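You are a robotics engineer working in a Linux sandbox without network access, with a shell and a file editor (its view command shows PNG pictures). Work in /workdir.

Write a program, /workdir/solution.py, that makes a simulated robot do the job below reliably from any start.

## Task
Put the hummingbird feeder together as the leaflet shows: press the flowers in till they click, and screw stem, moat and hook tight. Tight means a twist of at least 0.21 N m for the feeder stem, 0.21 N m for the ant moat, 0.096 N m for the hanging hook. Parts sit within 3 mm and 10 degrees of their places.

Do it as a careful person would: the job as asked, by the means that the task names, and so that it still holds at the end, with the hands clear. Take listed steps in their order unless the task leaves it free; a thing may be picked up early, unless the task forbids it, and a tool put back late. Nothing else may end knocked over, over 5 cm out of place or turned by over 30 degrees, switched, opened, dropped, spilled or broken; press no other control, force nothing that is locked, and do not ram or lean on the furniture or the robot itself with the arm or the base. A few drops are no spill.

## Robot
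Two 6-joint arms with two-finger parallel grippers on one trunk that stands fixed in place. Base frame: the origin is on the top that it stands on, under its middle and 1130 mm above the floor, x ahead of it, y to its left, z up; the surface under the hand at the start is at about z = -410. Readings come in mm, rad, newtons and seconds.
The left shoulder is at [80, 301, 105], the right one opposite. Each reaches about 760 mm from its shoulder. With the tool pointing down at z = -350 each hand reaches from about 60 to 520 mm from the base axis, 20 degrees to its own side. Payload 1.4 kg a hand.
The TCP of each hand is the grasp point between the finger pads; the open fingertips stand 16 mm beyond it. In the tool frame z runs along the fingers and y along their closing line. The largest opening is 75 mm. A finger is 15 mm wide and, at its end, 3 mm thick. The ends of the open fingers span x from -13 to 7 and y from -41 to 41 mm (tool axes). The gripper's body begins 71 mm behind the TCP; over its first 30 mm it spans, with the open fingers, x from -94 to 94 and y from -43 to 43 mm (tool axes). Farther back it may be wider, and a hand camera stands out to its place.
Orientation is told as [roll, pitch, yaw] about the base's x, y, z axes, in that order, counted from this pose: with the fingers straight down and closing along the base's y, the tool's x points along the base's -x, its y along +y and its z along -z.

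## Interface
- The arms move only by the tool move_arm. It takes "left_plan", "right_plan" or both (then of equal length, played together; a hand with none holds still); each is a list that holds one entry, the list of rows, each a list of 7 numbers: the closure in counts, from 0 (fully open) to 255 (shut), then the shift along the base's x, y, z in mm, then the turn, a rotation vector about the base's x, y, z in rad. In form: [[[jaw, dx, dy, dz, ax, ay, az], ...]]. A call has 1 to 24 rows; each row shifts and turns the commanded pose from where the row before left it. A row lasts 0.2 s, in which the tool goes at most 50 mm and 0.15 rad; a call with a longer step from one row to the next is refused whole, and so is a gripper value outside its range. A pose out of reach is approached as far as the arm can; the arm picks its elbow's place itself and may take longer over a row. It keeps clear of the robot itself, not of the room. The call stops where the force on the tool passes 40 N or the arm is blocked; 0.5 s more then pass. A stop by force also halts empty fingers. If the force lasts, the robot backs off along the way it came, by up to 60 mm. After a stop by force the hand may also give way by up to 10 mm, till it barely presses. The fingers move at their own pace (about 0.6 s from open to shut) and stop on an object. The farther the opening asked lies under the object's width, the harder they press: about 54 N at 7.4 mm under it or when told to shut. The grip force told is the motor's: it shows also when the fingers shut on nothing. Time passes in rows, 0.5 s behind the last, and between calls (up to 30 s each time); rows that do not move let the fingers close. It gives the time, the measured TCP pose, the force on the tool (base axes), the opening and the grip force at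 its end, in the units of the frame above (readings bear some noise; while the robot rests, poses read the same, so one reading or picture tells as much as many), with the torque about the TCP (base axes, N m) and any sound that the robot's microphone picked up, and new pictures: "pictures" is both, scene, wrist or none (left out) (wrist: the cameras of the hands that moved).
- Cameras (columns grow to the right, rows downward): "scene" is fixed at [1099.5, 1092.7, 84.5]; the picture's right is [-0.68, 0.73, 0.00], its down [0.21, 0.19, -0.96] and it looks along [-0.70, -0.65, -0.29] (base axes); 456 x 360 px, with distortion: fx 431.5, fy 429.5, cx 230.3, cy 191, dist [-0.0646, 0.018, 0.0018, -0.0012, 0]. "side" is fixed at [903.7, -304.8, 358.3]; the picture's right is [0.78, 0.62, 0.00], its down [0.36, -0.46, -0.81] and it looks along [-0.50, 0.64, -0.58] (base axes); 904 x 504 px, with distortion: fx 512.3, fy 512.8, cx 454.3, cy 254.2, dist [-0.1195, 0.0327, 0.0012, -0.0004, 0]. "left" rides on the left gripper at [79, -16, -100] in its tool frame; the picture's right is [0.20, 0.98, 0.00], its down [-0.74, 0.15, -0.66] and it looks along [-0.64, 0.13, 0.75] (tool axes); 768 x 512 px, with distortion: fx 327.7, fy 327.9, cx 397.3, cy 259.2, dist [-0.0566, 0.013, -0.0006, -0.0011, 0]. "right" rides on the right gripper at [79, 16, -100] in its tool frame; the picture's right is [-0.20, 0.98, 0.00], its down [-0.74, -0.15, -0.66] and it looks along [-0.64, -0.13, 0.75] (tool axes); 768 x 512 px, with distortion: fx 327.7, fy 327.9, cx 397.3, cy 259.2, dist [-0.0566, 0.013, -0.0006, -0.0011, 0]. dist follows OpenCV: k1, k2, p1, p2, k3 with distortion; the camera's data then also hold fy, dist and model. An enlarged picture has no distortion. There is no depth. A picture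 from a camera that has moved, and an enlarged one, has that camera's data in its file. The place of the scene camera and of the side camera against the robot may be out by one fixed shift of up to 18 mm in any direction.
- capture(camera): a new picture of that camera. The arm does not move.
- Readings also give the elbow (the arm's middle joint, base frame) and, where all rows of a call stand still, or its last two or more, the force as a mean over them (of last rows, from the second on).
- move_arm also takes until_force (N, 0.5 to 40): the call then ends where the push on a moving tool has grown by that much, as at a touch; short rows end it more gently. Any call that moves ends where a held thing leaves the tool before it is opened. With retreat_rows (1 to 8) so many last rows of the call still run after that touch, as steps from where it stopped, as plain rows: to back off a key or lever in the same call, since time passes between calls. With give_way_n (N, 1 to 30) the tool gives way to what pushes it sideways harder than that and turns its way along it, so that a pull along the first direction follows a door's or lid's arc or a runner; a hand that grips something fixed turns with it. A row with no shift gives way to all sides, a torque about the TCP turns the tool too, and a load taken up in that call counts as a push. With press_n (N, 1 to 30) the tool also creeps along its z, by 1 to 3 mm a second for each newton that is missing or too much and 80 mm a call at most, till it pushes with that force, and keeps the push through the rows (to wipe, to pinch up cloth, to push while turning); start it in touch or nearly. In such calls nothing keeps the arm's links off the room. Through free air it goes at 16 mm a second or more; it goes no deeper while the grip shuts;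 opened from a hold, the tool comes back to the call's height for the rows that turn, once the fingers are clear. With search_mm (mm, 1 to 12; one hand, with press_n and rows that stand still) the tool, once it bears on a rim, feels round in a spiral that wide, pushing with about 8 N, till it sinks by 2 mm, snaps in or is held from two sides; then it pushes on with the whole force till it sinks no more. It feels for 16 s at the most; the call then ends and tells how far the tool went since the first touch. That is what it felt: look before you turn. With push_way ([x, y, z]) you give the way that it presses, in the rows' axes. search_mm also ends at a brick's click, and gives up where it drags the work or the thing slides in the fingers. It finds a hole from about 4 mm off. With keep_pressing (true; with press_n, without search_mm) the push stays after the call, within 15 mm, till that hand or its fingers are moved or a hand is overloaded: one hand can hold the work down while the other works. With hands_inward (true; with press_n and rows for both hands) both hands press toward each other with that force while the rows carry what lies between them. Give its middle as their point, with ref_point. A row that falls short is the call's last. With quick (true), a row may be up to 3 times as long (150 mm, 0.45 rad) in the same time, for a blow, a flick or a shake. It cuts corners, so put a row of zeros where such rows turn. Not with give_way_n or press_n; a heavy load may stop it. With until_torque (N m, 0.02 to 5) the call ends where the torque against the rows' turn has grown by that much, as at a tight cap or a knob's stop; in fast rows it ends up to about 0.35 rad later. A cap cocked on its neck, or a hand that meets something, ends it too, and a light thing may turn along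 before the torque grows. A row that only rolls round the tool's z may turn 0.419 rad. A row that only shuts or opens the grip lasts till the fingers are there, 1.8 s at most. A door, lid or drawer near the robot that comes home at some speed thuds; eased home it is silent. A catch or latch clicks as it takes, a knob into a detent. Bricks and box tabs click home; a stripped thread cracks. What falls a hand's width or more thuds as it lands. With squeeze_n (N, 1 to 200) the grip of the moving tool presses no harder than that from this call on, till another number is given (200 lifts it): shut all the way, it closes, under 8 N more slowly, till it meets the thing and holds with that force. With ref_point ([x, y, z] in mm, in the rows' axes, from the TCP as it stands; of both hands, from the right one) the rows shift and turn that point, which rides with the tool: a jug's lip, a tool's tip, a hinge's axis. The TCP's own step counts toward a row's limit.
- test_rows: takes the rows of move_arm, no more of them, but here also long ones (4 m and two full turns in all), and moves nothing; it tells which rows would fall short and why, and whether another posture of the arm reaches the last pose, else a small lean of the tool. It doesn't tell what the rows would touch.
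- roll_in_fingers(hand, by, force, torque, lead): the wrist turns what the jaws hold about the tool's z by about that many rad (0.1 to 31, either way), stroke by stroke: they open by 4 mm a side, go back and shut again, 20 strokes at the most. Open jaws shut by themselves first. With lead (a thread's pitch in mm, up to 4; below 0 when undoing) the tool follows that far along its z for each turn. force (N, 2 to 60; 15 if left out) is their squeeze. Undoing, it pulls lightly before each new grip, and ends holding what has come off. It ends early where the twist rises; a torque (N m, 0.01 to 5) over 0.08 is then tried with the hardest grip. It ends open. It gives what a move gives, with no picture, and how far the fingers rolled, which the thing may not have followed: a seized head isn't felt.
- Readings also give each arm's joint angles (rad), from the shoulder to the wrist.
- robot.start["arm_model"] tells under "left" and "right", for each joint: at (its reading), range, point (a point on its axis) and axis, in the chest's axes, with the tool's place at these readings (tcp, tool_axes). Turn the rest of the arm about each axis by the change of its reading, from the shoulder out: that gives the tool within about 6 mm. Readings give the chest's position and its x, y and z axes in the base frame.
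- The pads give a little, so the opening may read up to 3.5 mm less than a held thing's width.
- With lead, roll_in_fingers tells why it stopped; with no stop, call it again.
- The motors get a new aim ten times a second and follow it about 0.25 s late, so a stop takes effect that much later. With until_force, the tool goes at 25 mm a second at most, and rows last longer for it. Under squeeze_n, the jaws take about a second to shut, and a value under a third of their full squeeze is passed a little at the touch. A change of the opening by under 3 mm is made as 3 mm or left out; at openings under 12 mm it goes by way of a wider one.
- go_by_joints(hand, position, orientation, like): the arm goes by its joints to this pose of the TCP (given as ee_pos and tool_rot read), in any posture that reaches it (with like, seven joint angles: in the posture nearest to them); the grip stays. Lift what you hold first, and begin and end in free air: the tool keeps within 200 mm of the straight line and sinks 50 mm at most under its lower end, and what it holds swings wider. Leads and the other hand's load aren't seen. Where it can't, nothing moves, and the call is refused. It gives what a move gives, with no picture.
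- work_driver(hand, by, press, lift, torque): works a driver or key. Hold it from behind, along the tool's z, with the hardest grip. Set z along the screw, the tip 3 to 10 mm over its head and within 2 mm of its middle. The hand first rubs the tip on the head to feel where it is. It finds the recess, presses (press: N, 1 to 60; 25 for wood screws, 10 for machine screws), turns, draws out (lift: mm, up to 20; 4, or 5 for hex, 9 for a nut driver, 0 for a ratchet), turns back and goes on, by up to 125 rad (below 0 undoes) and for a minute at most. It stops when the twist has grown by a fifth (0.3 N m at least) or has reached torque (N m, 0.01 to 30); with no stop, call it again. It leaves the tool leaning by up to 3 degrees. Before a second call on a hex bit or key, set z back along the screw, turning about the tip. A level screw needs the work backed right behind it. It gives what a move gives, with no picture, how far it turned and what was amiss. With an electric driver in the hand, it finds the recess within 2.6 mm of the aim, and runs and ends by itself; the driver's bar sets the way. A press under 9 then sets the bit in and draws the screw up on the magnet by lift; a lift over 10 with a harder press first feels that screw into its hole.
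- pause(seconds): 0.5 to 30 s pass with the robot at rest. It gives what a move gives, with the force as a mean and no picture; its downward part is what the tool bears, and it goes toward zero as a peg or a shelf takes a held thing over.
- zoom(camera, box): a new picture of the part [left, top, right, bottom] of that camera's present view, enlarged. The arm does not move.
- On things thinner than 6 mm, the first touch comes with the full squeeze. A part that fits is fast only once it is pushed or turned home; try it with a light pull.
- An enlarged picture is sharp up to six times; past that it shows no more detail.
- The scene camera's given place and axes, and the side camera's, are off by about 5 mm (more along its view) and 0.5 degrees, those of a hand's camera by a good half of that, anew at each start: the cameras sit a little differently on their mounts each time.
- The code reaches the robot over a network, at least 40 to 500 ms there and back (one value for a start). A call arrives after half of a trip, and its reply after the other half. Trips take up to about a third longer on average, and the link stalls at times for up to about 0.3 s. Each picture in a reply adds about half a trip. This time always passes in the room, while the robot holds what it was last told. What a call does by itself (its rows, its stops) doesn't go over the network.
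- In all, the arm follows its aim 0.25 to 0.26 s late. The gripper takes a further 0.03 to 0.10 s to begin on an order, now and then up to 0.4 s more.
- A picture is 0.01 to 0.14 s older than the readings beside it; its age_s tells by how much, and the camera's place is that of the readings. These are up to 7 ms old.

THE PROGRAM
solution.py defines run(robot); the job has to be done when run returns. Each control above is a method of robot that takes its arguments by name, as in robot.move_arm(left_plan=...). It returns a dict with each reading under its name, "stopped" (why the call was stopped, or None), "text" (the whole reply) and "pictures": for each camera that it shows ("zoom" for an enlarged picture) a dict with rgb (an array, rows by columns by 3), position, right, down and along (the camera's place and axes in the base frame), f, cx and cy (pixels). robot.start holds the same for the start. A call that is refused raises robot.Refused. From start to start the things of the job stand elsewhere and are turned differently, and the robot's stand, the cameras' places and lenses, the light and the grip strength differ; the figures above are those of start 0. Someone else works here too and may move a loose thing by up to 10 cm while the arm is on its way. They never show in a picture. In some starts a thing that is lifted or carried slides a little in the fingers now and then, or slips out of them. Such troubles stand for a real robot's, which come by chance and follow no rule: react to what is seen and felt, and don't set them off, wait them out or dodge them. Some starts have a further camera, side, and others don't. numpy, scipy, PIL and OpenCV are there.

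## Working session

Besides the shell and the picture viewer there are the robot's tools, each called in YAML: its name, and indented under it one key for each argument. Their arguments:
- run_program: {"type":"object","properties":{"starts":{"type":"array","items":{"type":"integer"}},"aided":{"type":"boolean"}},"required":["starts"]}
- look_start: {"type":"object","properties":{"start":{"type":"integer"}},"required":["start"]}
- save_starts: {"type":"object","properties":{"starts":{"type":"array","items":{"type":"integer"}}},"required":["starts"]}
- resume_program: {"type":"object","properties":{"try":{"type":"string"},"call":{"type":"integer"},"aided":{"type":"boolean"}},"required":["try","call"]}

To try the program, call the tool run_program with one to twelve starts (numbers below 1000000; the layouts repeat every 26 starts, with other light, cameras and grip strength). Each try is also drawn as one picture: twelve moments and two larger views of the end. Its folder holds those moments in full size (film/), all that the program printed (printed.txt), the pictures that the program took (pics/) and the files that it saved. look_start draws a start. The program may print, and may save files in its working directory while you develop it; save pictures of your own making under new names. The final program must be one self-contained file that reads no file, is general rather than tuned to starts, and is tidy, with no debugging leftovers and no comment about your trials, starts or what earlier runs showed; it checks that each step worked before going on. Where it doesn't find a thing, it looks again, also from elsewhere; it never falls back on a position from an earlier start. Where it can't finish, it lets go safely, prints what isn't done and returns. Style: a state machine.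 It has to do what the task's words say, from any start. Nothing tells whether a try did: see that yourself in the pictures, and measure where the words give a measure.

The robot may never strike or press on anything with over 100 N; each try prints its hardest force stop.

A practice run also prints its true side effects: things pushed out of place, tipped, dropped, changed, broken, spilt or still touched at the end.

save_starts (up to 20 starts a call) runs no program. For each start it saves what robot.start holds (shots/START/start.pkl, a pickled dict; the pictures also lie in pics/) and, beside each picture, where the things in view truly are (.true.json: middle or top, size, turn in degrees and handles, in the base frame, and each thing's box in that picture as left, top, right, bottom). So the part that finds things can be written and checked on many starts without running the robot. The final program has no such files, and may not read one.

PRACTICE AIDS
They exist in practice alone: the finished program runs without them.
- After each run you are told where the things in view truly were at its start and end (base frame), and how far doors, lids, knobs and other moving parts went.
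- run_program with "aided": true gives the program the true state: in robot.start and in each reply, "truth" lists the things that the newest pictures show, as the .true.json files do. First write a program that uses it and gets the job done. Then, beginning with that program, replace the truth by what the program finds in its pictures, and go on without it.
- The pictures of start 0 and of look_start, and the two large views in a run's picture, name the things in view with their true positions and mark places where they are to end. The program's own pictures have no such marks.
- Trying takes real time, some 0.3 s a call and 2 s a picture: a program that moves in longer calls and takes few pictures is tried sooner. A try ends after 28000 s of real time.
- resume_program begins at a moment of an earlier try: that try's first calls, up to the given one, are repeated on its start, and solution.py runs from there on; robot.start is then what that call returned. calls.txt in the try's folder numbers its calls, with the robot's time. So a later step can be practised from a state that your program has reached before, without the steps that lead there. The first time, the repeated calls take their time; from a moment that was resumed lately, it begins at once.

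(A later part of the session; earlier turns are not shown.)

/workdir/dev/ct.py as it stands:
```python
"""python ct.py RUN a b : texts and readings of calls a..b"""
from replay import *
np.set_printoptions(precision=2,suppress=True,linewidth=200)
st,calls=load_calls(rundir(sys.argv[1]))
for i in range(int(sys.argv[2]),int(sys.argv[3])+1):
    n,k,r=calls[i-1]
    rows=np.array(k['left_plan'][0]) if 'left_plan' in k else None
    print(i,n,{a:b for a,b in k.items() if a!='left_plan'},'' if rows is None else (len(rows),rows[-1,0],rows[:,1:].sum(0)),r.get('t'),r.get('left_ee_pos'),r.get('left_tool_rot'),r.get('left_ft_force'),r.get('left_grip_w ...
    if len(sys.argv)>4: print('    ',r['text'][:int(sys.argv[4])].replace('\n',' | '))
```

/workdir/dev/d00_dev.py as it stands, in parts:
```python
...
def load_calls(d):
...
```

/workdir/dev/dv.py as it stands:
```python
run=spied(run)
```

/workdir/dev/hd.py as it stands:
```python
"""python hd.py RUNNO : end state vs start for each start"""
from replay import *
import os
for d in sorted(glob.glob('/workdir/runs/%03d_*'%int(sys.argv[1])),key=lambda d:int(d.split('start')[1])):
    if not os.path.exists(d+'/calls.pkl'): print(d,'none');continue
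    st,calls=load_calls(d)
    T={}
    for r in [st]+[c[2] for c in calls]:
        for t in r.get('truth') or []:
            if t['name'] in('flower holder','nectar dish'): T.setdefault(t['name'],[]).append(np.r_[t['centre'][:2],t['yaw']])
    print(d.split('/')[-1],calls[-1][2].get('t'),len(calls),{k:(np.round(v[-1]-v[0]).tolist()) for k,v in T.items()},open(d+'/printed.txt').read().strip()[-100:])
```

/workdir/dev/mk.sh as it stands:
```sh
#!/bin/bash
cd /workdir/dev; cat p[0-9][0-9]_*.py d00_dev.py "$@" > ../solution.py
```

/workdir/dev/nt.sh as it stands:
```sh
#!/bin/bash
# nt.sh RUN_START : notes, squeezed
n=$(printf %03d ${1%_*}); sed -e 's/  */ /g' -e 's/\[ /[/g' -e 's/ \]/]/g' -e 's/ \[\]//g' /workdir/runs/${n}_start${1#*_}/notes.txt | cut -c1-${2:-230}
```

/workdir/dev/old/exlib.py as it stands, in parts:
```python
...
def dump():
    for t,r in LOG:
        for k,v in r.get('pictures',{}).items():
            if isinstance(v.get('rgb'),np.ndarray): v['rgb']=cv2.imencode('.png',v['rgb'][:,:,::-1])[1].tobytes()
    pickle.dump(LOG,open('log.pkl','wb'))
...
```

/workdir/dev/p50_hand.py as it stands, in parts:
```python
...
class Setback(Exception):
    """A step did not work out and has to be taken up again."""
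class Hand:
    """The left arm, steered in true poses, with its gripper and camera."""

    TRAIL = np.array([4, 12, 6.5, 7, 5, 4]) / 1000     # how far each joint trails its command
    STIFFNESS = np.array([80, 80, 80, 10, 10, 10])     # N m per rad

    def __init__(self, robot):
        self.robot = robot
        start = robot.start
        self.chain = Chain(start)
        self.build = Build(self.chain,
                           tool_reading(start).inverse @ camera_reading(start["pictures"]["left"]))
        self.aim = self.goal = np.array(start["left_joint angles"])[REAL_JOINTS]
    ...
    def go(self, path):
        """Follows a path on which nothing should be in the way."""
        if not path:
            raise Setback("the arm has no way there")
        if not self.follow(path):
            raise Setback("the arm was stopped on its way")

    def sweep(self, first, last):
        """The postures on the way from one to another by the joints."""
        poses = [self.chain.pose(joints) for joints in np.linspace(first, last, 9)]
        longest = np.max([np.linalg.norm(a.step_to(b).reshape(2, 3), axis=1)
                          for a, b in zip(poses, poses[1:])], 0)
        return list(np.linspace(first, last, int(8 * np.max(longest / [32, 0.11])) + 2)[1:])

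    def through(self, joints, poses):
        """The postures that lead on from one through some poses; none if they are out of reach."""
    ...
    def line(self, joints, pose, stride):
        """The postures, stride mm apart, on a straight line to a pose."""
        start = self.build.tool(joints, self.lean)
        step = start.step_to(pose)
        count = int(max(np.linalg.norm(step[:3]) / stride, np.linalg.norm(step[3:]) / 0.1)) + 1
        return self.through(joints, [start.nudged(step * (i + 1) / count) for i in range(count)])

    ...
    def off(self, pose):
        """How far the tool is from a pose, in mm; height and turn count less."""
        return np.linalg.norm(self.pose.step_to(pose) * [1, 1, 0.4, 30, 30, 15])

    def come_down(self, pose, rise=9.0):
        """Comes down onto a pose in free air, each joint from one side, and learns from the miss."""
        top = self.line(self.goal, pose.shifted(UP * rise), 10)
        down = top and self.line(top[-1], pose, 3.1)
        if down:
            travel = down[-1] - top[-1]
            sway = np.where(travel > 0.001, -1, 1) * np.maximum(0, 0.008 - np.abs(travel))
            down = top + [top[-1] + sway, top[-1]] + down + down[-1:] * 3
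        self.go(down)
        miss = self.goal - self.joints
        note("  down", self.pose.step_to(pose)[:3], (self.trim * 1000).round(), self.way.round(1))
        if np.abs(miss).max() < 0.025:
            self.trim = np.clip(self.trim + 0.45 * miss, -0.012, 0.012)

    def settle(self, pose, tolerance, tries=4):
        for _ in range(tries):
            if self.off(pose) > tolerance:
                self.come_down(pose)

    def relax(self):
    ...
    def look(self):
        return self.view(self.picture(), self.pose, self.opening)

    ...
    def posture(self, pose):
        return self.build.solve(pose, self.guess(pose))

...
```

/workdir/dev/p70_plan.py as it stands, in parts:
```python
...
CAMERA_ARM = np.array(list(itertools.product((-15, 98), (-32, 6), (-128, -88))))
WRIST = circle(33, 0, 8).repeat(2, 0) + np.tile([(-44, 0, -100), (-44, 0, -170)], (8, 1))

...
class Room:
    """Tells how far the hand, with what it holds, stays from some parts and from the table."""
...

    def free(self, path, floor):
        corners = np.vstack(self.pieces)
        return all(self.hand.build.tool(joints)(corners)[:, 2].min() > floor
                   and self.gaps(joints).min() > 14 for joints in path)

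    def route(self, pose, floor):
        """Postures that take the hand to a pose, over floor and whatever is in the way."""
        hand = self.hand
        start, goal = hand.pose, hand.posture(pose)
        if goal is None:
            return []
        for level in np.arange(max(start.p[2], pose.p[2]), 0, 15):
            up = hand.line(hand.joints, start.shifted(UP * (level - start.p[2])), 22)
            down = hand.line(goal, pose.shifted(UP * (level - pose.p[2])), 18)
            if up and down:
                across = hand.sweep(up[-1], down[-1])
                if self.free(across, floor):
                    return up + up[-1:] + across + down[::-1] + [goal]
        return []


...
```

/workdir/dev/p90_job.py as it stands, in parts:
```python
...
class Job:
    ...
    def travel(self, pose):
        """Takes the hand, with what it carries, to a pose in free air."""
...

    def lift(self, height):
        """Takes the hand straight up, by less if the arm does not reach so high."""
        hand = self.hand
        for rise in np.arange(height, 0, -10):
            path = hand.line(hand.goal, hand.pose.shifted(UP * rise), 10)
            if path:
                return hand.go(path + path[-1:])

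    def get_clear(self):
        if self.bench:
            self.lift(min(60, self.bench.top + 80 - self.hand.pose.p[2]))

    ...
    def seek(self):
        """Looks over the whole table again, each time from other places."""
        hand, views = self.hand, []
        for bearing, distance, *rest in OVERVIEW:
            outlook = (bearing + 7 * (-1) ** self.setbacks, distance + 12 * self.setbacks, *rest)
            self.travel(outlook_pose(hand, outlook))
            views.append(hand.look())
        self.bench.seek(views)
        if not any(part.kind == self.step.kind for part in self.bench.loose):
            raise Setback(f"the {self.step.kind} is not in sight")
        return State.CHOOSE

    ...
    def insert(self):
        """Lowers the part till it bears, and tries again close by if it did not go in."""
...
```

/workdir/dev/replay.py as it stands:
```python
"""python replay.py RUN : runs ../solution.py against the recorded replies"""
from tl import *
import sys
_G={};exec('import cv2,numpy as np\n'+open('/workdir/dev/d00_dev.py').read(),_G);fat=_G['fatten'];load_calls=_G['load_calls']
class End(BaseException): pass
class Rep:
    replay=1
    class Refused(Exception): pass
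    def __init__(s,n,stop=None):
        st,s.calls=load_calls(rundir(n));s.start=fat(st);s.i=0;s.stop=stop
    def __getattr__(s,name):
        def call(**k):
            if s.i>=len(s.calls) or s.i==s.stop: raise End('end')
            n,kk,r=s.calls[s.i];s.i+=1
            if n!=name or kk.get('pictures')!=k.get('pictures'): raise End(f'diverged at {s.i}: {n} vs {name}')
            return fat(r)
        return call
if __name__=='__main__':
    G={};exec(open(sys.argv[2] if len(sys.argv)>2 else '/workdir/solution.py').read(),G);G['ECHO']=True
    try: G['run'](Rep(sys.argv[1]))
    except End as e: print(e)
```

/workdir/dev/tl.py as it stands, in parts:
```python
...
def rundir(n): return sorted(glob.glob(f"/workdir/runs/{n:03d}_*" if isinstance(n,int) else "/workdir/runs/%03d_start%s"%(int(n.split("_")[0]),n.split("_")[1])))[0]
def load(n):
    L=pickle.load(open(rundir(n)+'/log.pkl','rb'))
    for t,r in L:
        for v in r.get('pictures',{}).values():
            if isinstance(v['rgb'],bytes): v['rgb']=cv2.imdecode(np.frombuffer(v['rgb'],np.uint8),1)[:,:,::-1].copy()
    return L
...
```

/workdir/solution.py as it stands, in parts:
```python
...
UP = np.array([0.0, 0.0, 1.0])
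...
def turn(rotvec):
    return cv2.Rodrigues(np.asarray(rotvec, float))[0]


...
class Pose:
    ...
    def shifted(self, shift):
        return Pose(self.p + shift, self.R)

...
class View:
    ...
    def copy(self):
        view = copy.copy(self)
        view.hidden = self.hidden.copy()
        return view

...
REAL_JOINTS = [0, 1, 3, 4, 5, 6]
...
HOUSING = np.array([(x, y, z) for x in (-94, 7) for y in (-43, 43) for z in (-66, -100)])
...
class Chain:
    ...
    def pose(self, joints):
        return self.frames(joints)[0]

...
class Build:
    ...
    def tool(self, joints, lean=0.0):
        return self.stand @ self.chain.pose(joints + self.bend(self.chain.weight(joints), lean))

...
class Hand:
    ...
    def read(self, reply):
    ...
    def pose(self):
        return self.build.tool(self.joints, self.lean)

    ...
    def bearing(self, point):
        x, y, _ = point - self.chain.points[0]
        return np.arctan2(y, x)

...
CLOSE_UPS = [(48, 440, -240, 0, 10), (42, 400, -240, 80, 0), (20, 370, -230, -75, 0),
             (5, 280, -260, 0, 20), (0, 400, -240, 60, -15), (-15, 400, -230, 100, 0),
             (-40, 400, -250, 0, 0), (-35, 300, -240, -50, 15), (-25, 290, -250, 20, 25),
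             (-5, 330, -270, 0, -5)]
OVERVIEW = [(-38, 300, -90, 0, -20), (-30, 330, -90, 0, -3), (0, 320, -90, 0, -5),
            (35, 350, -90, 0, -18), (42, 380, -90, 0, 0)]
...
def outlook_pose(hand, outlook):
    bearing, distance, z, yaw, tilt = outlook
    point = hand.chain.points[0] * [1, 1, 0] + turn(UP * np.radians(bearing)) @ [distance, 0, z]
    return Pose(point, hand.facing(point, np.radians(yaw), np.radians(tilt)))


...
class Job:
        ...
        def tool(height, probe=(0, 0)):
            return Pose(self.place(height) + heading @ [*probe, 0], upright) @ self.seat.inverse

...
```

```bash
cd /workdir/dev; cat > /tmp/h2.py <<'E'
import sys;sys.path.insert(0,'/workdir/dev')
from replay import *
np.set_printoptions(precision=1,suppress=True,linewidth=200)
for run in sys.argv[1:]:
    st,calls=load_calls(rundir(run))
    last=None
    for i,(n,k,r) in enumerate(calls):
        for t in r.get('truth') or []:
            if t['name']=='flower holder':
                p=np.array(t['centre'][:2])
                if last is not None and np.abs(p-last).max()>1.1:
                    rows=np.array(k['left_plan'][0]) if 'left_plan' in k else np.zeros((1,7))
                    print(run,i+1,n,p-last,len(rows),rows[-1,0],rows[:,1:4].sum(0),rows[:2,1:4].ravel(),np.array(r['left_ee_pos'])-calls[i-1][2].get('left_ee_pos',0))
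                last=p
E
python /tmp/h2.py 22_2 22_7 22_3; ./nt.sh 22_2 | sed -n '/APPROACH flower/,$p' | head -42
```

```text
22_2 152 move_arm [-7. -4.] 6 255.0 [ 4.3  0.8 53.3] [ 5.1  2.4 17.1 -0.4 -0.5  9. ] [-3.7 -3.1 41.9]
22_2 186 move_arm [-6. -2.] 6 255.0 [ 5.1  1.9 53.3] [ 4.5  2.6 17.2  0.1 -0.2  9. ] [-4.3 -3.4 41.6]
22_2 249 move_arm [-4. -4.] 6 255.0 [ 6.8  3.5 53.2] [ 7.4  4.8 17.6 -0.1 -0.3  8.9] [-3.9 -3.5 40.5]
22_2 282 move_arm [-2. -1.] 6 255.0 [ 2.3 -0.5 52.6] [ 5.8  2.3 17.3  0.3 -0.2  9.1] [-1.8 -2.3 42.3]
22_2 319 move_arm [-7. -2.] 6 255.0 [ 6.2  1.7 54.4] [ 7.7  3.7 18.1  0.2 -0.2  9.2] [-3.  -2.9 41.6]
22_2 355 move_arm [-6. -5.] 6 255.0 [ 8.2  2.8 54.3] [ 7.9  4.4 18.2  0.2 -0.4  9. ] [-3.2 -2.7 40.7]
22_7 149 move_arm [ 0. -2.] 1 255.0 [0. 0. 0.] [0. 0. 0.] [0.1 0.  0. ]
22_7 150 move_arm [-4. -1.] 6 255.0 [ 8.4  1.  53.9] [ 7.8  4.1 17.6  0.2 -0.7  9.1] [-1.8 -3.5 42.1]
22_7 194 move_arm [-7. -3.] 6 255.0 [ 6.2  1.5 54.2] [ 6.2  3.1 17.5  0.4 -0.2  9.3] [-3.2 -3.7 41.2]
22_7 238 move_arm [-4. -4.] 6 255.0 [ 5.5 -0.  53.8] [ 6.7  2.4 17.3  0.6 -0.2  9.2] [-1.7 -1.9 41.9]
22_7 306 move_arm [-3. -4.] 6 255.0 [ 8.6  2.9 53.5] [ 8.   4.6 17.8  0.1 -0.4  8.9] [-0.9 -2.4 41.1]
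22_7 371 move_arm [-5. -2.] 6 255.0 [ 9.8  2.3 54.7] [ 8.4  3.9 18.   0.4 -0.4  9.2] [-0.7 -3.1 41.3]
22_7 407 move_arm [-3. -1.] 6 255.0 [ 7.6  0.7 54.9] [ 8.2  2.9 17.8 -0.1 -0.6  9.3] [-2.7 -2.2 42.1]
22_3 159 move_arm [-3. -2.] 6 255.0 [ 6.2  1.  52. ] [ 6.9  4.2 17.1  0.8 -0.1  8.8] [-1.2 -3.6 43.1]
22_3 201 move_arm [-4. -1.] 6 255.0 [ 2.7 -0.3 52.3] [ 5.6  3.  16.9  0.2 -0.3  8.9] [-3.9 -4.2 41.1]
22_3 292 move_arm [-2. -2.] 6 255.0 [ 1.3 -0.5 52.8] [ 5.   2.2 16.8 -0.2 -0.3  9. ] [-2.1 -2.4 43.2]
22_3 330 move_arm [-3. -4.] 6 255.0 [ 9.4  2.  54.6] [ 8.   4.4 17.8  0.4 -0.6  9.2] [-0.1 -3.1 41.5]
22_3 409 move_arm [-3. -1.] 6 255.0 [ 5.8 -2.8 53.7] [ 7.2  2.2 17.3  1.2 -0.6  9.3] [-1.  -3.3 42.4]
[142] == APPROACH flower
[145] down [0.5 2.07 -0.55] [4. -0. -3. 10. 2. -1.] [-1. 1. -1. -1. -1. -1.]
[146] look 80 [-0.91 -0.81 0.02] 0.24 yaw -9.48 tilt 20.00 T(450 506 z5 y72 t0)
[147] down [-2.23 -0.81 -1.68] [2. 1. -4. 7. 3. 1.] [-1. 1. -1. -1. -1. -1.]
[148] look 25 [0.41 0.92 0.23] 1.06 yaw 27.11 tilt 15.00 T(450 506 z5 y72 t0)
[148] == GRASP flower
[149] down [0.62 0.23 0.07] [2. 3. -5. 9. 4. 1.] [-1. 1. -1. -0.6 -1. -1.]
[150] at grasp [1.35 0.6 -0.6] T(450 506 z5 y72 t0)
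[151] closed 23.00 T(450 506 z5 y72 t0)
[153] held 3 0.93 [0.35 0.14 -0.] [0.26 -0.52] T(445 503 z46 y72 t1) [445.33 499.83 47.01]
[153] == CARRY flower
[155] down [0.06 1.07 0.65] [1. 3. -5. 9. 1. 1.] [-1. 1. -1. -1. -1. -1.]
[156] held 3 0.98 [0.04 0.25 0.] [0.25 -0.2] T(357 323 z83 y-9 t1) [357.15 317.85 83.12]
[156] feeder 0 False 3 0.88 459 [-0.65 -2.12 0.02] -0.70 T(333 355 z0 y85 t0)
[156] == INSERT flower
[157] down [0.44 -0.12 0.66] [1. 2. -2. 5. 0. -0.] [-1. 1. -1. -1. -1. -1.]
[158] held 3 0.91 [0.15 -0.04 -0.] [0.06 -0.29] T(356 321 z46 y-9 t1) [355.95 316.18 46.16]
[158] feeder 0 False 3 0.61 336 [-0.14 0.44 0.04] 1.05 T(333 355 z0 y85 t0)
[159] feeder 0 True 3 0.90 78 [0.18 -0.11 0.] 0.00 T(333 355 z0 y85 t0)
[160] down [0.37 -0.05 0.28] [3. 1. -3. 7. 3. 0.] [-1. 1. -1. -1. -1. -1.]
[161] lower (0, 0) 36.00 [0.14 0.26 35.88] T(357 322 z35 y-9 t1) 
[162] lower (0, 0) 32.67 [-0.15 0.36 32.14] T(356 322 z32 y-9 t1) 
[163] lower (0, 0) 29.33 [-0.39 0.21 30.46] T(356 322 z30 y-9 t1) 
[164] lower (0, 0) 26.00 [-0.15 0.19 30.13] T(357 322 z30 y-9 t1) 
[164] == PRESS flower
[166] press 10 [-1.09 -0.81 30.23] T(356 322 z30 y-9 t1) 
[167] press 15 [-2.1 -1.11 29.71] T(356 322 z30 y-9 t1) 
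[168] press 20 [-3.28 -1.14 29.21] T(356 322 z30 y-9 t1) 
[169] ! ['heard: snap']
[169] press 25 [-4.85 -1.31 27.84] T(356 322 z29 y-9 t1) heard: snap
[170] == RELEASE flower
[173] == CHECK flower
[174] feeder 0 False 4 0.75 627 [1.34 -1.18 0.02] -0.97 T(333 355 z0 y85 t0)
[174] check 0.97 [0.1 0.24 0.] [-0.57 -0.77] 0.75 T(356 322 z29 y-9 t0) T(333 355 z0 y85 t0)
[174] == CHOOSE None
[174] == APPROACH flower
[177] down [0.03 1.43 -0.16] [3. 0. -2. 5. 4. 2.] [-1. 1. -1. -1. -1. -1.]
[178] look 80 [-6.45 -4.11 0.01] -0.19 yaw -3.52 tilt 15.00 T(455 537 z5 y71 t0)
[179] down [-0.28 0.06 -0.84] [2. 2. -7. 10. 3. 1.] [-1. 1. -1. -1. -1. -1.]
[180] look 25 [-0.7 -0.98 0.23] -1.90 yaw -12.83 tilt 20.00 T(455 537 z5 y71 t0)
[180] == GRASP flower
[181] down [1.17 0.72 -0.1] [1. 3. -7. 9. 2. 1.] [-1. 1. -1. -0.7 -1. -1.]
```

```bash
cd /workdir/dev; cat > /tmp/lg.py <<'E'
import sys;sys.path.insert(0,'/workdir/dev')
from replay import *
out={}
for run in sys.argv[2:]:
    G={};exec(open(rundir(run)+'/solution.py').read(),G)
    H=G['Hand'];old=H.command;log=[]
    def command(s,aims,**o):
        j0=s.joints.copy();p0=s.pose
        r=old(s,aims,**o)
        f=sys._getframe(1);names=[]
        while f and len(names)<6: names.append(f.f_code.co_name);f=f.f_back
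        log.append(dict(n=len(G['CALLS']),names=names,aim=s.aim.copy(),goal=s.goal.copy(),way=s.way.copy(),trim=s.trim.copy(),q=s.joints.copy(),q0=j0,d=s.pose.p-p0.p,b=s.bearing(s.pose.p),miss=s.build.tool(s.goal,s.lean).p-s.pose.p));return r
    H.command=command
    try: G['run'](Rep(run))
    except End as e: print(run,e)
    out[run]=log
pickle.dump(out,open(sys.argv[1],'wb'))
E
(python /tmp/lg.py /tmp/a.pkl 22_2 22_3 22_5 & python /tmp/lg.py /tmp/b.pkl 22_7 22_1 22_9; wait); cat > /tmp/lg2.py <<'E'
import pickle,numpy as np
np.set_printoptions(precision=1,suppress=True,linewidth=200)
D={**pickle.load(open('/tmp/a.pkl','rb')),**pickle.load(open('/tmp/b.pkl','rb'))}
for run,log in D.items():
    for kind,sel in (('down',lambda e:'come_down' in e['names']),('at grasp',lambda e:e['names'][2:4]==['move','grasp']),('lift grasp',lambda e:e['names'][2:4]==['lift','grasp']),('lift rel',lambda e:e['names'][2:4]==['lift','release'])):
        E=[e for e in log if sel(e)]
        rad=lambda v,e:[v[0]*np.cos(e['b'])+v[1]*np.sin(e['b']),-v[0]*np.sin(e['b'])+v[1]*np.cos(e['b']),v[2]]
        print(run,'%-10s'%kind,len(E),'aim-q',np.mean([e['aim']-e['q'] for e in E],0)*1e3,'sd',np.std([e['aim']-e['q'] for e in E],0)*1e3,'way',np.mean([e['way'] for e in E],0),'trim',np.mean([e['trim'] for e in E],0)*1e3,'miss',np.mean([rad(e['miss'],e) for e in E],0), 'd',np.mean([rad(e['d'],e) for e in E],0) if 'lift' in kind else '')
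E
python /tmp/lg2.py
```

```text
The feeder is put together.
The feeder is put together.
The feeder is put together.
The feeder is put together.
The feeder is put together.
The feeder is put together.
22_2 down       79 aim-q [ -2.3  13.3 -11.3   3.3  -3.3  -3.4] sd [1.5 3.6 5.5 6.7 2.2 1.9] way [-1.   1.  -1.  -0.8 -1.  -1. ] trim [ 1.7  1.3 -4.7  8.4  1.7  0.6] miss [-0.1  0.   0.1] d 
22_2 at grasp   9 aim-q [ -2.   20.2 -22.9  17.5  -2.1  -2. ] sd [1.1 3.6 8.5 7.2 2.7 1.9] way [-1.   1.  -1.   0.5 -1.  -1. ] trim [ 1.4  4.5 -8.9 10.1  1.9  1. ] miss [ 0.6 -0.1 -0.3] d 
22_2 lift grasp 9 aim-q [ -1.2 -15.5  -1.8  10.1  -1.6  -1.4] sd [1.2 2.3 4.8 5.9 1.  2.2] way [-0.7 -1.   1.   0.3 -1.  -0.7] trim [ 1.4  4.5 -8.9 10.1  1.9  1. ] miss [3.7 0.2 3.2] d [-3.9 -0.2 41.8]
22_2 lift rel   9 aim-q [  3.1 -15.1  -1.   18.9   2.    3.3] sd [1.7 2.3 3.  5.4 2.6 1.8] way [ 0.8 -1.   1.   1.   0.1  0.9] trim [ 1.8 -0.6 -2.6  8.3  1.4  0.4] miss [2.6 0.6 0.5] d [-2.7 -0.3 44.5]
22_3 down       114 aim-q [-3.2 11.5 -8.3  1.9 -4.2 -1.8] sd [2.4 3.4 4.7 5.8 2.7 2.8] way [-1.   1.  -1.  -0.8 -1.  -1. ] trim [ 0.7 -0.5 -1.9  6.7  0.7  2.1] miss [-0.1 -0.1 -0. ] d 
22_3 at grasp   9 aim-q [ -2.   16.1 -16.6  11.3  -2.    0. ] sd [2.4 3.2 5.6 5.  2.5 1.8] way [-1.   1.  -1.   0.6 -1.  -1. ] trim [ 1.9  2.2 -3.6  3.5  2.   3.4] miss [1.  0.  0.2] d 
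22_3 lift grasp 9 aim-q [ -0.3 -17.5   2.7   8.3  -1.    1.7] sd [ 1.3  5.3  9.3 10.6  2.9  2.7] way [-0.2 -1.   1.   0.1 -0.8 -0.6] trim [ 1.9  2.2 -3.6  3.5  2.   3.4] miss [2.5 0.7 3. ] d [-2.7 -0.7 41.9]
22_3 lift rel   9 aim-q [  0.3 -13.8   2.6  10.8   1.8   4.4] sd [3.2 2.9 4.8 5.4 2.2 2.8] way [ 0.8 -1.   1.   1.   0.3  0.8] trim [ 0.7 -2.1 -1.1  9.1  0.2  2.1] miss [ 2.4  0.9 -0.2] d [-2.5 -0.8 45.2]
22_5 down       86 aim-q [-3.6 10.8 -4.5 -6.2 -6.6 -2.3] sd [2.  2.9 4.6 6.3 2.1 2.5] way [-1.   1.  -1.  -0.9 -1.  -1. ] trim [ 0.3 -1.2  2.  -0.4 -1.6  1.6] miss [-0.  0.  0.] d 
22_5 at grasp   9 aim-q [-2.9 12.5 -6.   2.  -5.6 -1.4] sd [1.7 3.1 6.9 8.3 2.7 3.2] way [-1.  1. -1. -0. -1. -1.] trim [ 0.4 -0.   0.2  0.7 -1.9  2. ] miss [-0.7 -0.  -0.3] d 
22_5 lift grasp 9 aim-q [ -1.4 -18.1   5.9   5.3  -4.6   0.9] sd [ 1.7  4.4  8.6 10.2  3.   2.5] way [-0.1 -1.   1.   0.6 -0.6 -0.3] trim [ 0.4 -0.   0.2  0.7 -1.9  2. ] miss [2.9 0.7 2.4] d [-3.3 -0.8 42.6]
22_5 lift rel   9 aim-q [  1.8 -15.1   3.5  10.6   0.1   4.6] sd [2.3 2.  4.3 4.1 2.9 1.8] way [ 0.5 -1.   1.   1.   0.3  0.7] trim [ 0.8 -3.   3.8 -0.3 -1.7  2.2] miss [2.4 0.3 0. ] d [-2.8  0.1 45. ]
22_7 down       112 aim-q [-2.7 11.3 -4.4 -4.8 -4.6 -0.8] sd [1.2 2.4 4.4 6.2 2.2 2. ] way [-1.   1.  -1.  -0.7 -1.  -1. ] trim [ 1.3 -0.7  2.   0.   0.4  3.1] miss [-0. -0.  0.] d 
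22_7 at grasp   9 aim-q [-2.8 12.1 -2.3 -1.5 -3.7  0.1] sd [1.  3.6 7.6 6.2 2.1 2. ] way [-1.   1.  -1.   0.7 -1.  -1. ] trim [ 1.3  0.1  0.7 -1.6  0.3  3.3] miss [-0.3  0.2 -0.5] d 
22_7 lift grasp 9 aim-q [ -1.3 -18.5   3.2   3.9  -2.9   2. ] sd [1.2 2.1 4.  5.8 2.4 1.7] way [-0.4 -1.   1.  -0.1 -0.8 -0.5] trim [ 1.3  0.1  0.7 -1.6  0.3  3.3] miss [3.1 0.7 3.1] d [-3.3 -0.7 41.9]
22_7 lift rel   9 aim-q [  1.6 -16.5   4.2  10.7   0.8   4.9] sd [1.9 2.  3.3 3.8 2.6 3. ] way [ 0.7 -1.   1.   1.   0.3  0.5] trim [ 0.9 -1.5  2.6  1.3 -0.4  3.1] miss [3.  0.6 0.9] d [-3.1 -0.6 44.1]
22_1 down       105 aim-q [-2.7 10.6 -4.1 -8.  -2.9 -2.1] sd [1.9 3.2 4.7 6.1 2.4 2.5] way [-1.   1.  -1.  -0.9 -1.  -1. ] trim [ 1.3 -1.4  2.2 -1.7  2.   1.9] miss [-0.  0.  0.] d 
22_1 at grasp   9 aim-q [-2.6 12.1 -5.2 -6.3 -3.8 -1. ] sd [1.2 3.1 4.9 8.6 3.7 2.9] way [-1.   1.  -1.  -0.4 -1.  -1. ] trim [ 1.4  0.2  0.5 -1.9  1.3  2. ] miss [ 0.1 -0.  -0. ] d 
22_1 lift grasp 9 aim-q [  0.  -18.3   6.4   3.7  -1.    1.9] sd [2.2 3.7 5.8 5.  3.2 1.5] way [-0.5 -1.   1.   0.8 -0.7 -0.6] trim [ 1.4  0.2  0.5 -1.9  1.3  2. ] miss [ 3.2 -0.1  2.4] d [-3.2  0.1 42.6]
22_1 lift rel   9 aim-q [  3.1 -12.6   3.9   5.4   2.4   3.7] sd [1.9 4.1 3.1 3.2 2.6 1.7] way [ 0.2 -1.   1.   1.  -0.   0.2] trim [ 1.4 -1.6  3.1 -2.4  2.1  2. ] miss [ 2.1 -0.3 -0.4] d [-2.2  0.3 45.4]
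22_9 down       100 aim-q [-1.2 10.1 -5.  -5.4 -2.1 -0.8] sd [1.9 2.9 4.5 5.2 1.9 2.3] way [-1.   1.  -1.  -0.9 -1.  -1. ] trim [ 2.8 -1.8  1.4  1.1  2.9  3.1] miss [ 0.  0. -0.] d 
22_9 at grasp   9 aim-q [-1.2 13.2 -7.6 -0.9 -1.6 -0.1] sd [1.1 3.2 7.2 6.4 1.5 2.5] way [-1.  1. -1. -0. -1. -1.] trim [ 2.6 -1.2  1.6  0.7  3.1  3. ] miss [ 0.6 -0.1 -0.7] d 
22_9 lift grasp 9 aim-q [  1.1 -16.4   3.1   7.2   0.7   2.6] sd [1.8 2.3 4.8 5.  1.8 2.4] way [-0.5 -1.   1.   0.8 -0.8 -0.3] trim [ 2.6 -1.2  1.6  0.7  3.1  3. ] miss [3.3 0.2 1.9] d [-3.3 -0.2 43.1]
22_9 lift rel   9 aim-q [  3.6 -15.7   3.3  10.6   3.1   4.9] sd [1.3 4.8 3.6 4.1 2.2 1.9] way [ 0.6 -1.   1.   1.   0.1  0.6] trim [ 3.4 -2.4  0.6  2.6  2.9  3.6] miss [2.1 0.7 0.4] d [-2.1 -0.5 44.6]
```

```bash
cd /workdir/dev; mkdir -p old/v22; cp p[0-9]*.py old/v22/; python - <<'E'
import re
def sub(f,a,b,n=1):
    s=open(f).read();assert s.count(a)>=1,(f,a);open(f,'w').write(s.replace(a,b) if n==0 else s.replace(a,b,n))
sub('p50_hand.py','''        if np.abs(miss).max() < 0.025:
            self.trim = np.clip(self.trim + 0.45 * miss, -0.012, 0.012)

    def settle(self, pose, tolerance, tries=4):
        for _ in range(tries):
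            if self.off(pose) > tolerance:
                self.come_down(pose)
''','''        trim = self.trim + (0.45 if np.abs(miss).max() < 0.02 else 0.9) * miss
        self.trim = np.clip(trim, -0.012, 0.012)
        self.aim = self.aim - (trim - self.trim)   # more than friction: the command has strayed

    def settle(self, pose, tolerance):
        for _ in range(4):
            if self.off(pose) > tolerance:
                self.come_down(pose)
        if self.off(pose) > tolerance + 2.5:
            raise Setback("the hand does not come to its place")

    def lift(self, height):
        """Goes straight up, by less if the arm does not reach so high.

        The arm draws in as its joints reverse, so it is aimed outward by as much.
        """
        outward = turn(UP * self.bearing(self.pose.p)) @ [self.DRAW_IN, 0, 0]
        for rise in np.arange(height, 0, -10):
            path = self.through(self.goal, [self.pose.shifted(outward + UP * z)
                                            for z in np.linspace(min(8, rise), rise, int(rise / 10) + 1)])
            if path:
                return self.go(path + path[-1:])
''')
sub('p50_hand.py','''    STIFFNESS =''','''    DRAW_IN = 4.0
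    STIFFNESS =''')
s=open('p90_job.py').read()
a=s.index('    def lift(self, height):');b=s.index('    def get_clear')
s=s[:a]+s[b:]
s=s.replace('self.lift(','self.hand.lift(')
s=s.replace('''        hand, views = self.hand, []
        for bearing, distance, *rest in OVERVIEW:
            outlook = (bearing + 7 * (-1) ** self.setbacks, distance + 12 * self.setbacks, *rest)
            self.travel(outlook_pose(hand, outlook))
            views.append(hand.look())
''','''        hand, views = self.hand, []
        for bearing, distance, z, yaw, tilt in OVERVIEW:
            swing = self.setbacks * (-1) ** self.setbacks
            pose = outlook_pose(hand, (bearing + 2 * swing, distance + 15, z, yaw + 6 * swing, tilt))
            path = Room(hand, self.bench.things, hand.opening).route(pose, self.bench.floor)
            if path:
                hand.go(path + path[-1:] * 4)
                views.append(hand.look())
''')
open('p90_job.py','w').write(s)
sub('p70_plan.py','''WRIST = circle''','''SHELF = (170, -45)                         # front and underside of the top that the robot stands on
WRIST = circle''')
sub('p70_plan.py','''    def free(self, path, floor):''','''    def headroom(self, joints):
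        """The gap between the hand and the top that the robot stands on."""
        x, _, z = self.hand.build.tool(joints)(np.vstack([HOUSING, CAMERA_ARM, WRIST])).T
        return np.maximum(x - SHELF[0], SHELF[1] - z).min()

    def free(self, path, floor):''')
sub('p70_plan.py','''        for level in np.arange(max(start.p[2], pose.p[2]), 0, 15):
            up = hand.line(hand.joints, start.shifted(UP * (level - start.p[2])), 22)
            down = hand.line(goal, pose.shifted(UP * (level - pose.p[2])), 18)
            if up and down:
                across = hand.sweep(up[-1], down[-1])
                if self.free(across, floor):
                    return up + up[-1:] + across + down[::-1] + [goal]
        return []
''','''        low, high = sorted([start.p[2], pose.p[2]])
        for level in [*np.arange(high, 0, 15), *np.arange(high - 15, low, -15)]:
            up = hand.line(hand.joints, start.shifted(UP * max(0, level - start.p[2])), 22)
            down = hand.line(goal, pose.shifted(UP * max(0, level - pose.p[2])), 18)
            if up and down:
                across = hand.sweep(up[-1], down[-1])
                path = up + up[-1:] + across + down[::-1] + [goal]
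                if self.free(across, floor) and min(map(self.headroom, path)) > 8:
                    return path
        return []
''')
E
cat rp.py; cat > /tmp/t1.py <<'E'
import sys;sys.path.insert(0,'/workdir/dev')
from replay import *
import subprocess
subprocess.run(['./mk.sh','dv.py'])
G={};exec(open('/workdir/solution.py').read(),G);globals().update({k:v for k,v in G.items() if k not in('End',)})
r=Rep('22_12');h=Hand(r);room=Room(h,[],40)
for o in OVERVIEW+CLOSE_UPS:
    j=h.posture(outlook_pose(h,o));print(o,None if j is None else round(room.headroom(j)))
for sb in range(8):
    out=[]
    for bearing, distance, z, yaw, tilt in OVERVIEW:
        swing = sb * (-1) ** sb
        j=h.posture(outlook_pose(h, (bearing + 2 * swing, distance + 15, z, yaw + 6 * swing, tilt)));out.append(None if j is None else round(room.headroom(j)))
    print(sb,out)
st,calls=load_calls(rundir('22_12'))
print([round(room.headroom(np.array(calls[i][2]['left_joint angles'])[REAL_JOINTS])) for i in (62,63,64)])
E
python /tmp/t1.py
```

```text
from replay import *
def program(echo=True):
    G={};exec(''.join(open(f).read() for f in sorted(glob.glob('/workdir/dev/p[0-9][0-9]_*.py'))+['/workdir/dev/d00_dev.py']),G);G['ECHO']=echo;return G
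globals().update({k:v for k,v in program().items() if not k.startswith('__')})
def truth_parts(T):
    P=[]
    for t in T:
        k=t['name'].split()[-1];k='flower' if k=='port' else k
        if k in SHAPES and k!='holder': P.append(Part(k,Pose([*t['centre'][:2],t['foot_top_z'][0]],turn([0,0,np.radians(t['yaw'])]))))
    return P
def draw(view,rgb,parts,others=(),sc=1,reach=4):
    im=cv2.resize(rgb,None,fx=sc,fy=sc,interpolation=cv2.INTER_CUBIC)
    for p in parts:
        e=Edges(view,[p],[q for q in [*parts,*others] if q is not p],1.5)
        if len(e.points)<2: continue
        e.search(reach);m=e.misfit(e.points)
        for uv,f,d in zip(view.project(e.points),e.found,m):
            cv2.circle(im,tuple(((uv+0.5)*sc*16-8).astype(int)),14,(0,255,0) if f and abs(d)<1.5 else (0,0,255),-1,cv2.LINE_AA,4)
    return im
def recorded(run):
    """hand (calibrated), parts, and for each call (1-based): (tool pose, view or None, rgb, truth, reply)"""
    import os
    r=Rep(run);park_right_arm(r);H=Hand(r);f=rundir(run)+'/cal.pkl'
    if os.path.exists(f):
        e,H.table_colour,P=pickle.load(open(f,'rb'));H.build=Build(H.chain,H.build.read_mount,e);parts=[Part(k,Pose(p)) for k,p in P]
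    else:
        views,parts=survey(H)[:2];pickle.dump((H.build.errors,H.table_colour,[(p.kind,p.pose.p) for p in parts]),open(f,'wb'))
    H.joints=np.array(r.start['left_joint angles'])[REAL_JOINTS];C={};T=None
    for i,(n,k,rep) in enumerate(r.calls):
        if 'left_joint angles' in rep and n!='zoom' and n!='capture': H.read(rep)
        T=rep.get('truth') or T
        C[i+1]=(H.pose,H.opening,rep,T)
    def get(i):
        tool,op,rep,T=C[i];pic=list(fat(rep)['pictures'].values())[0];return H.view(pic,tool,op),pic['rgb'],tool
    return H,{p.kind:p for p in parts},C,get
def outline(view,rgb,parts,others=(),sc=1,box=None):
    """all visible contours"""
    im=cv2.resize(rgb,None,fx=sc,fy=sc,interpolation=cv2.INTER_CUBIC);eye=view.pose.p
    for p in parts:
        pts=p.contours(eye,3/view.scale(p.middle)/sc*2)[0];t=first_hit([*parts,*others],eye,unit(pts-eye))[0];pts=pts[t>np.linalg.norm(pts-eye,axis=1)-0.8]
        for uv in view.project(pts): cv2.circle(im,tuple(((uv+0.5)*sc*16-8).astype(int)),10,(0,255,255),-1,cv2.LINE_AA,4)
    return im if box is None else im[box[1]*sc:box[3]*sc,box[0]*sc:box[2]*sc]
(-38, 300, -90, 0, -20) 58
(-30, 330, -90, 0, -3) 79
(0, 320, -90, 0, -5) 120
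(35, 350, -90, 0, -18) 119
(42, 380, -90, 0, 0) 96
(48, 440, -240, 0, 10) 100
(42, 400, -240, 80, 0) 101
(20, 370, -230, -75, 0) 155
(5, 280, -260, 0, 20) 121
(0, 400, -240, 60, -15) 249
(-15, 400, -230, 100, 0) 233
(-40, 400, -250, 0, 0) 101
(-35, 300, -240, -50, 15) 97
(-25, 290, -250, 20, 25) 91
(-5, 330, -270, 0, -5) 129
0 [70, 92, 135, 131, 107]
1 [65, 89, 131, 135, 108]
2 [82, 102, 136, 127, 107]
3 [59, 88, 128, 143, 114]
4 [98, 116, 142, 123, 101]
5 [57, 92, 130, 152, 127]
6 [111, 128, 153, 98, 79]
7 [32, 95, 138, 158, 136]
[103, -7, -9]
```

```bash
cd /workdir/dev; ./mk.sh dv.py; python -m pyflakes ../solution.py 2>/dev/null | head; timeout 200 python replay.py 22_2 | tail -4 | cut -c1-200
```

```text
[379] check 0.99 [ 0.13 -0.24 -0.  ] [0.38 0.67] 0.82 T(314 319 z29 y55 t0) T(331 355 z0 y86 t0)
[379] == CHOOSE None
[379] == APPROACH stem
end
```

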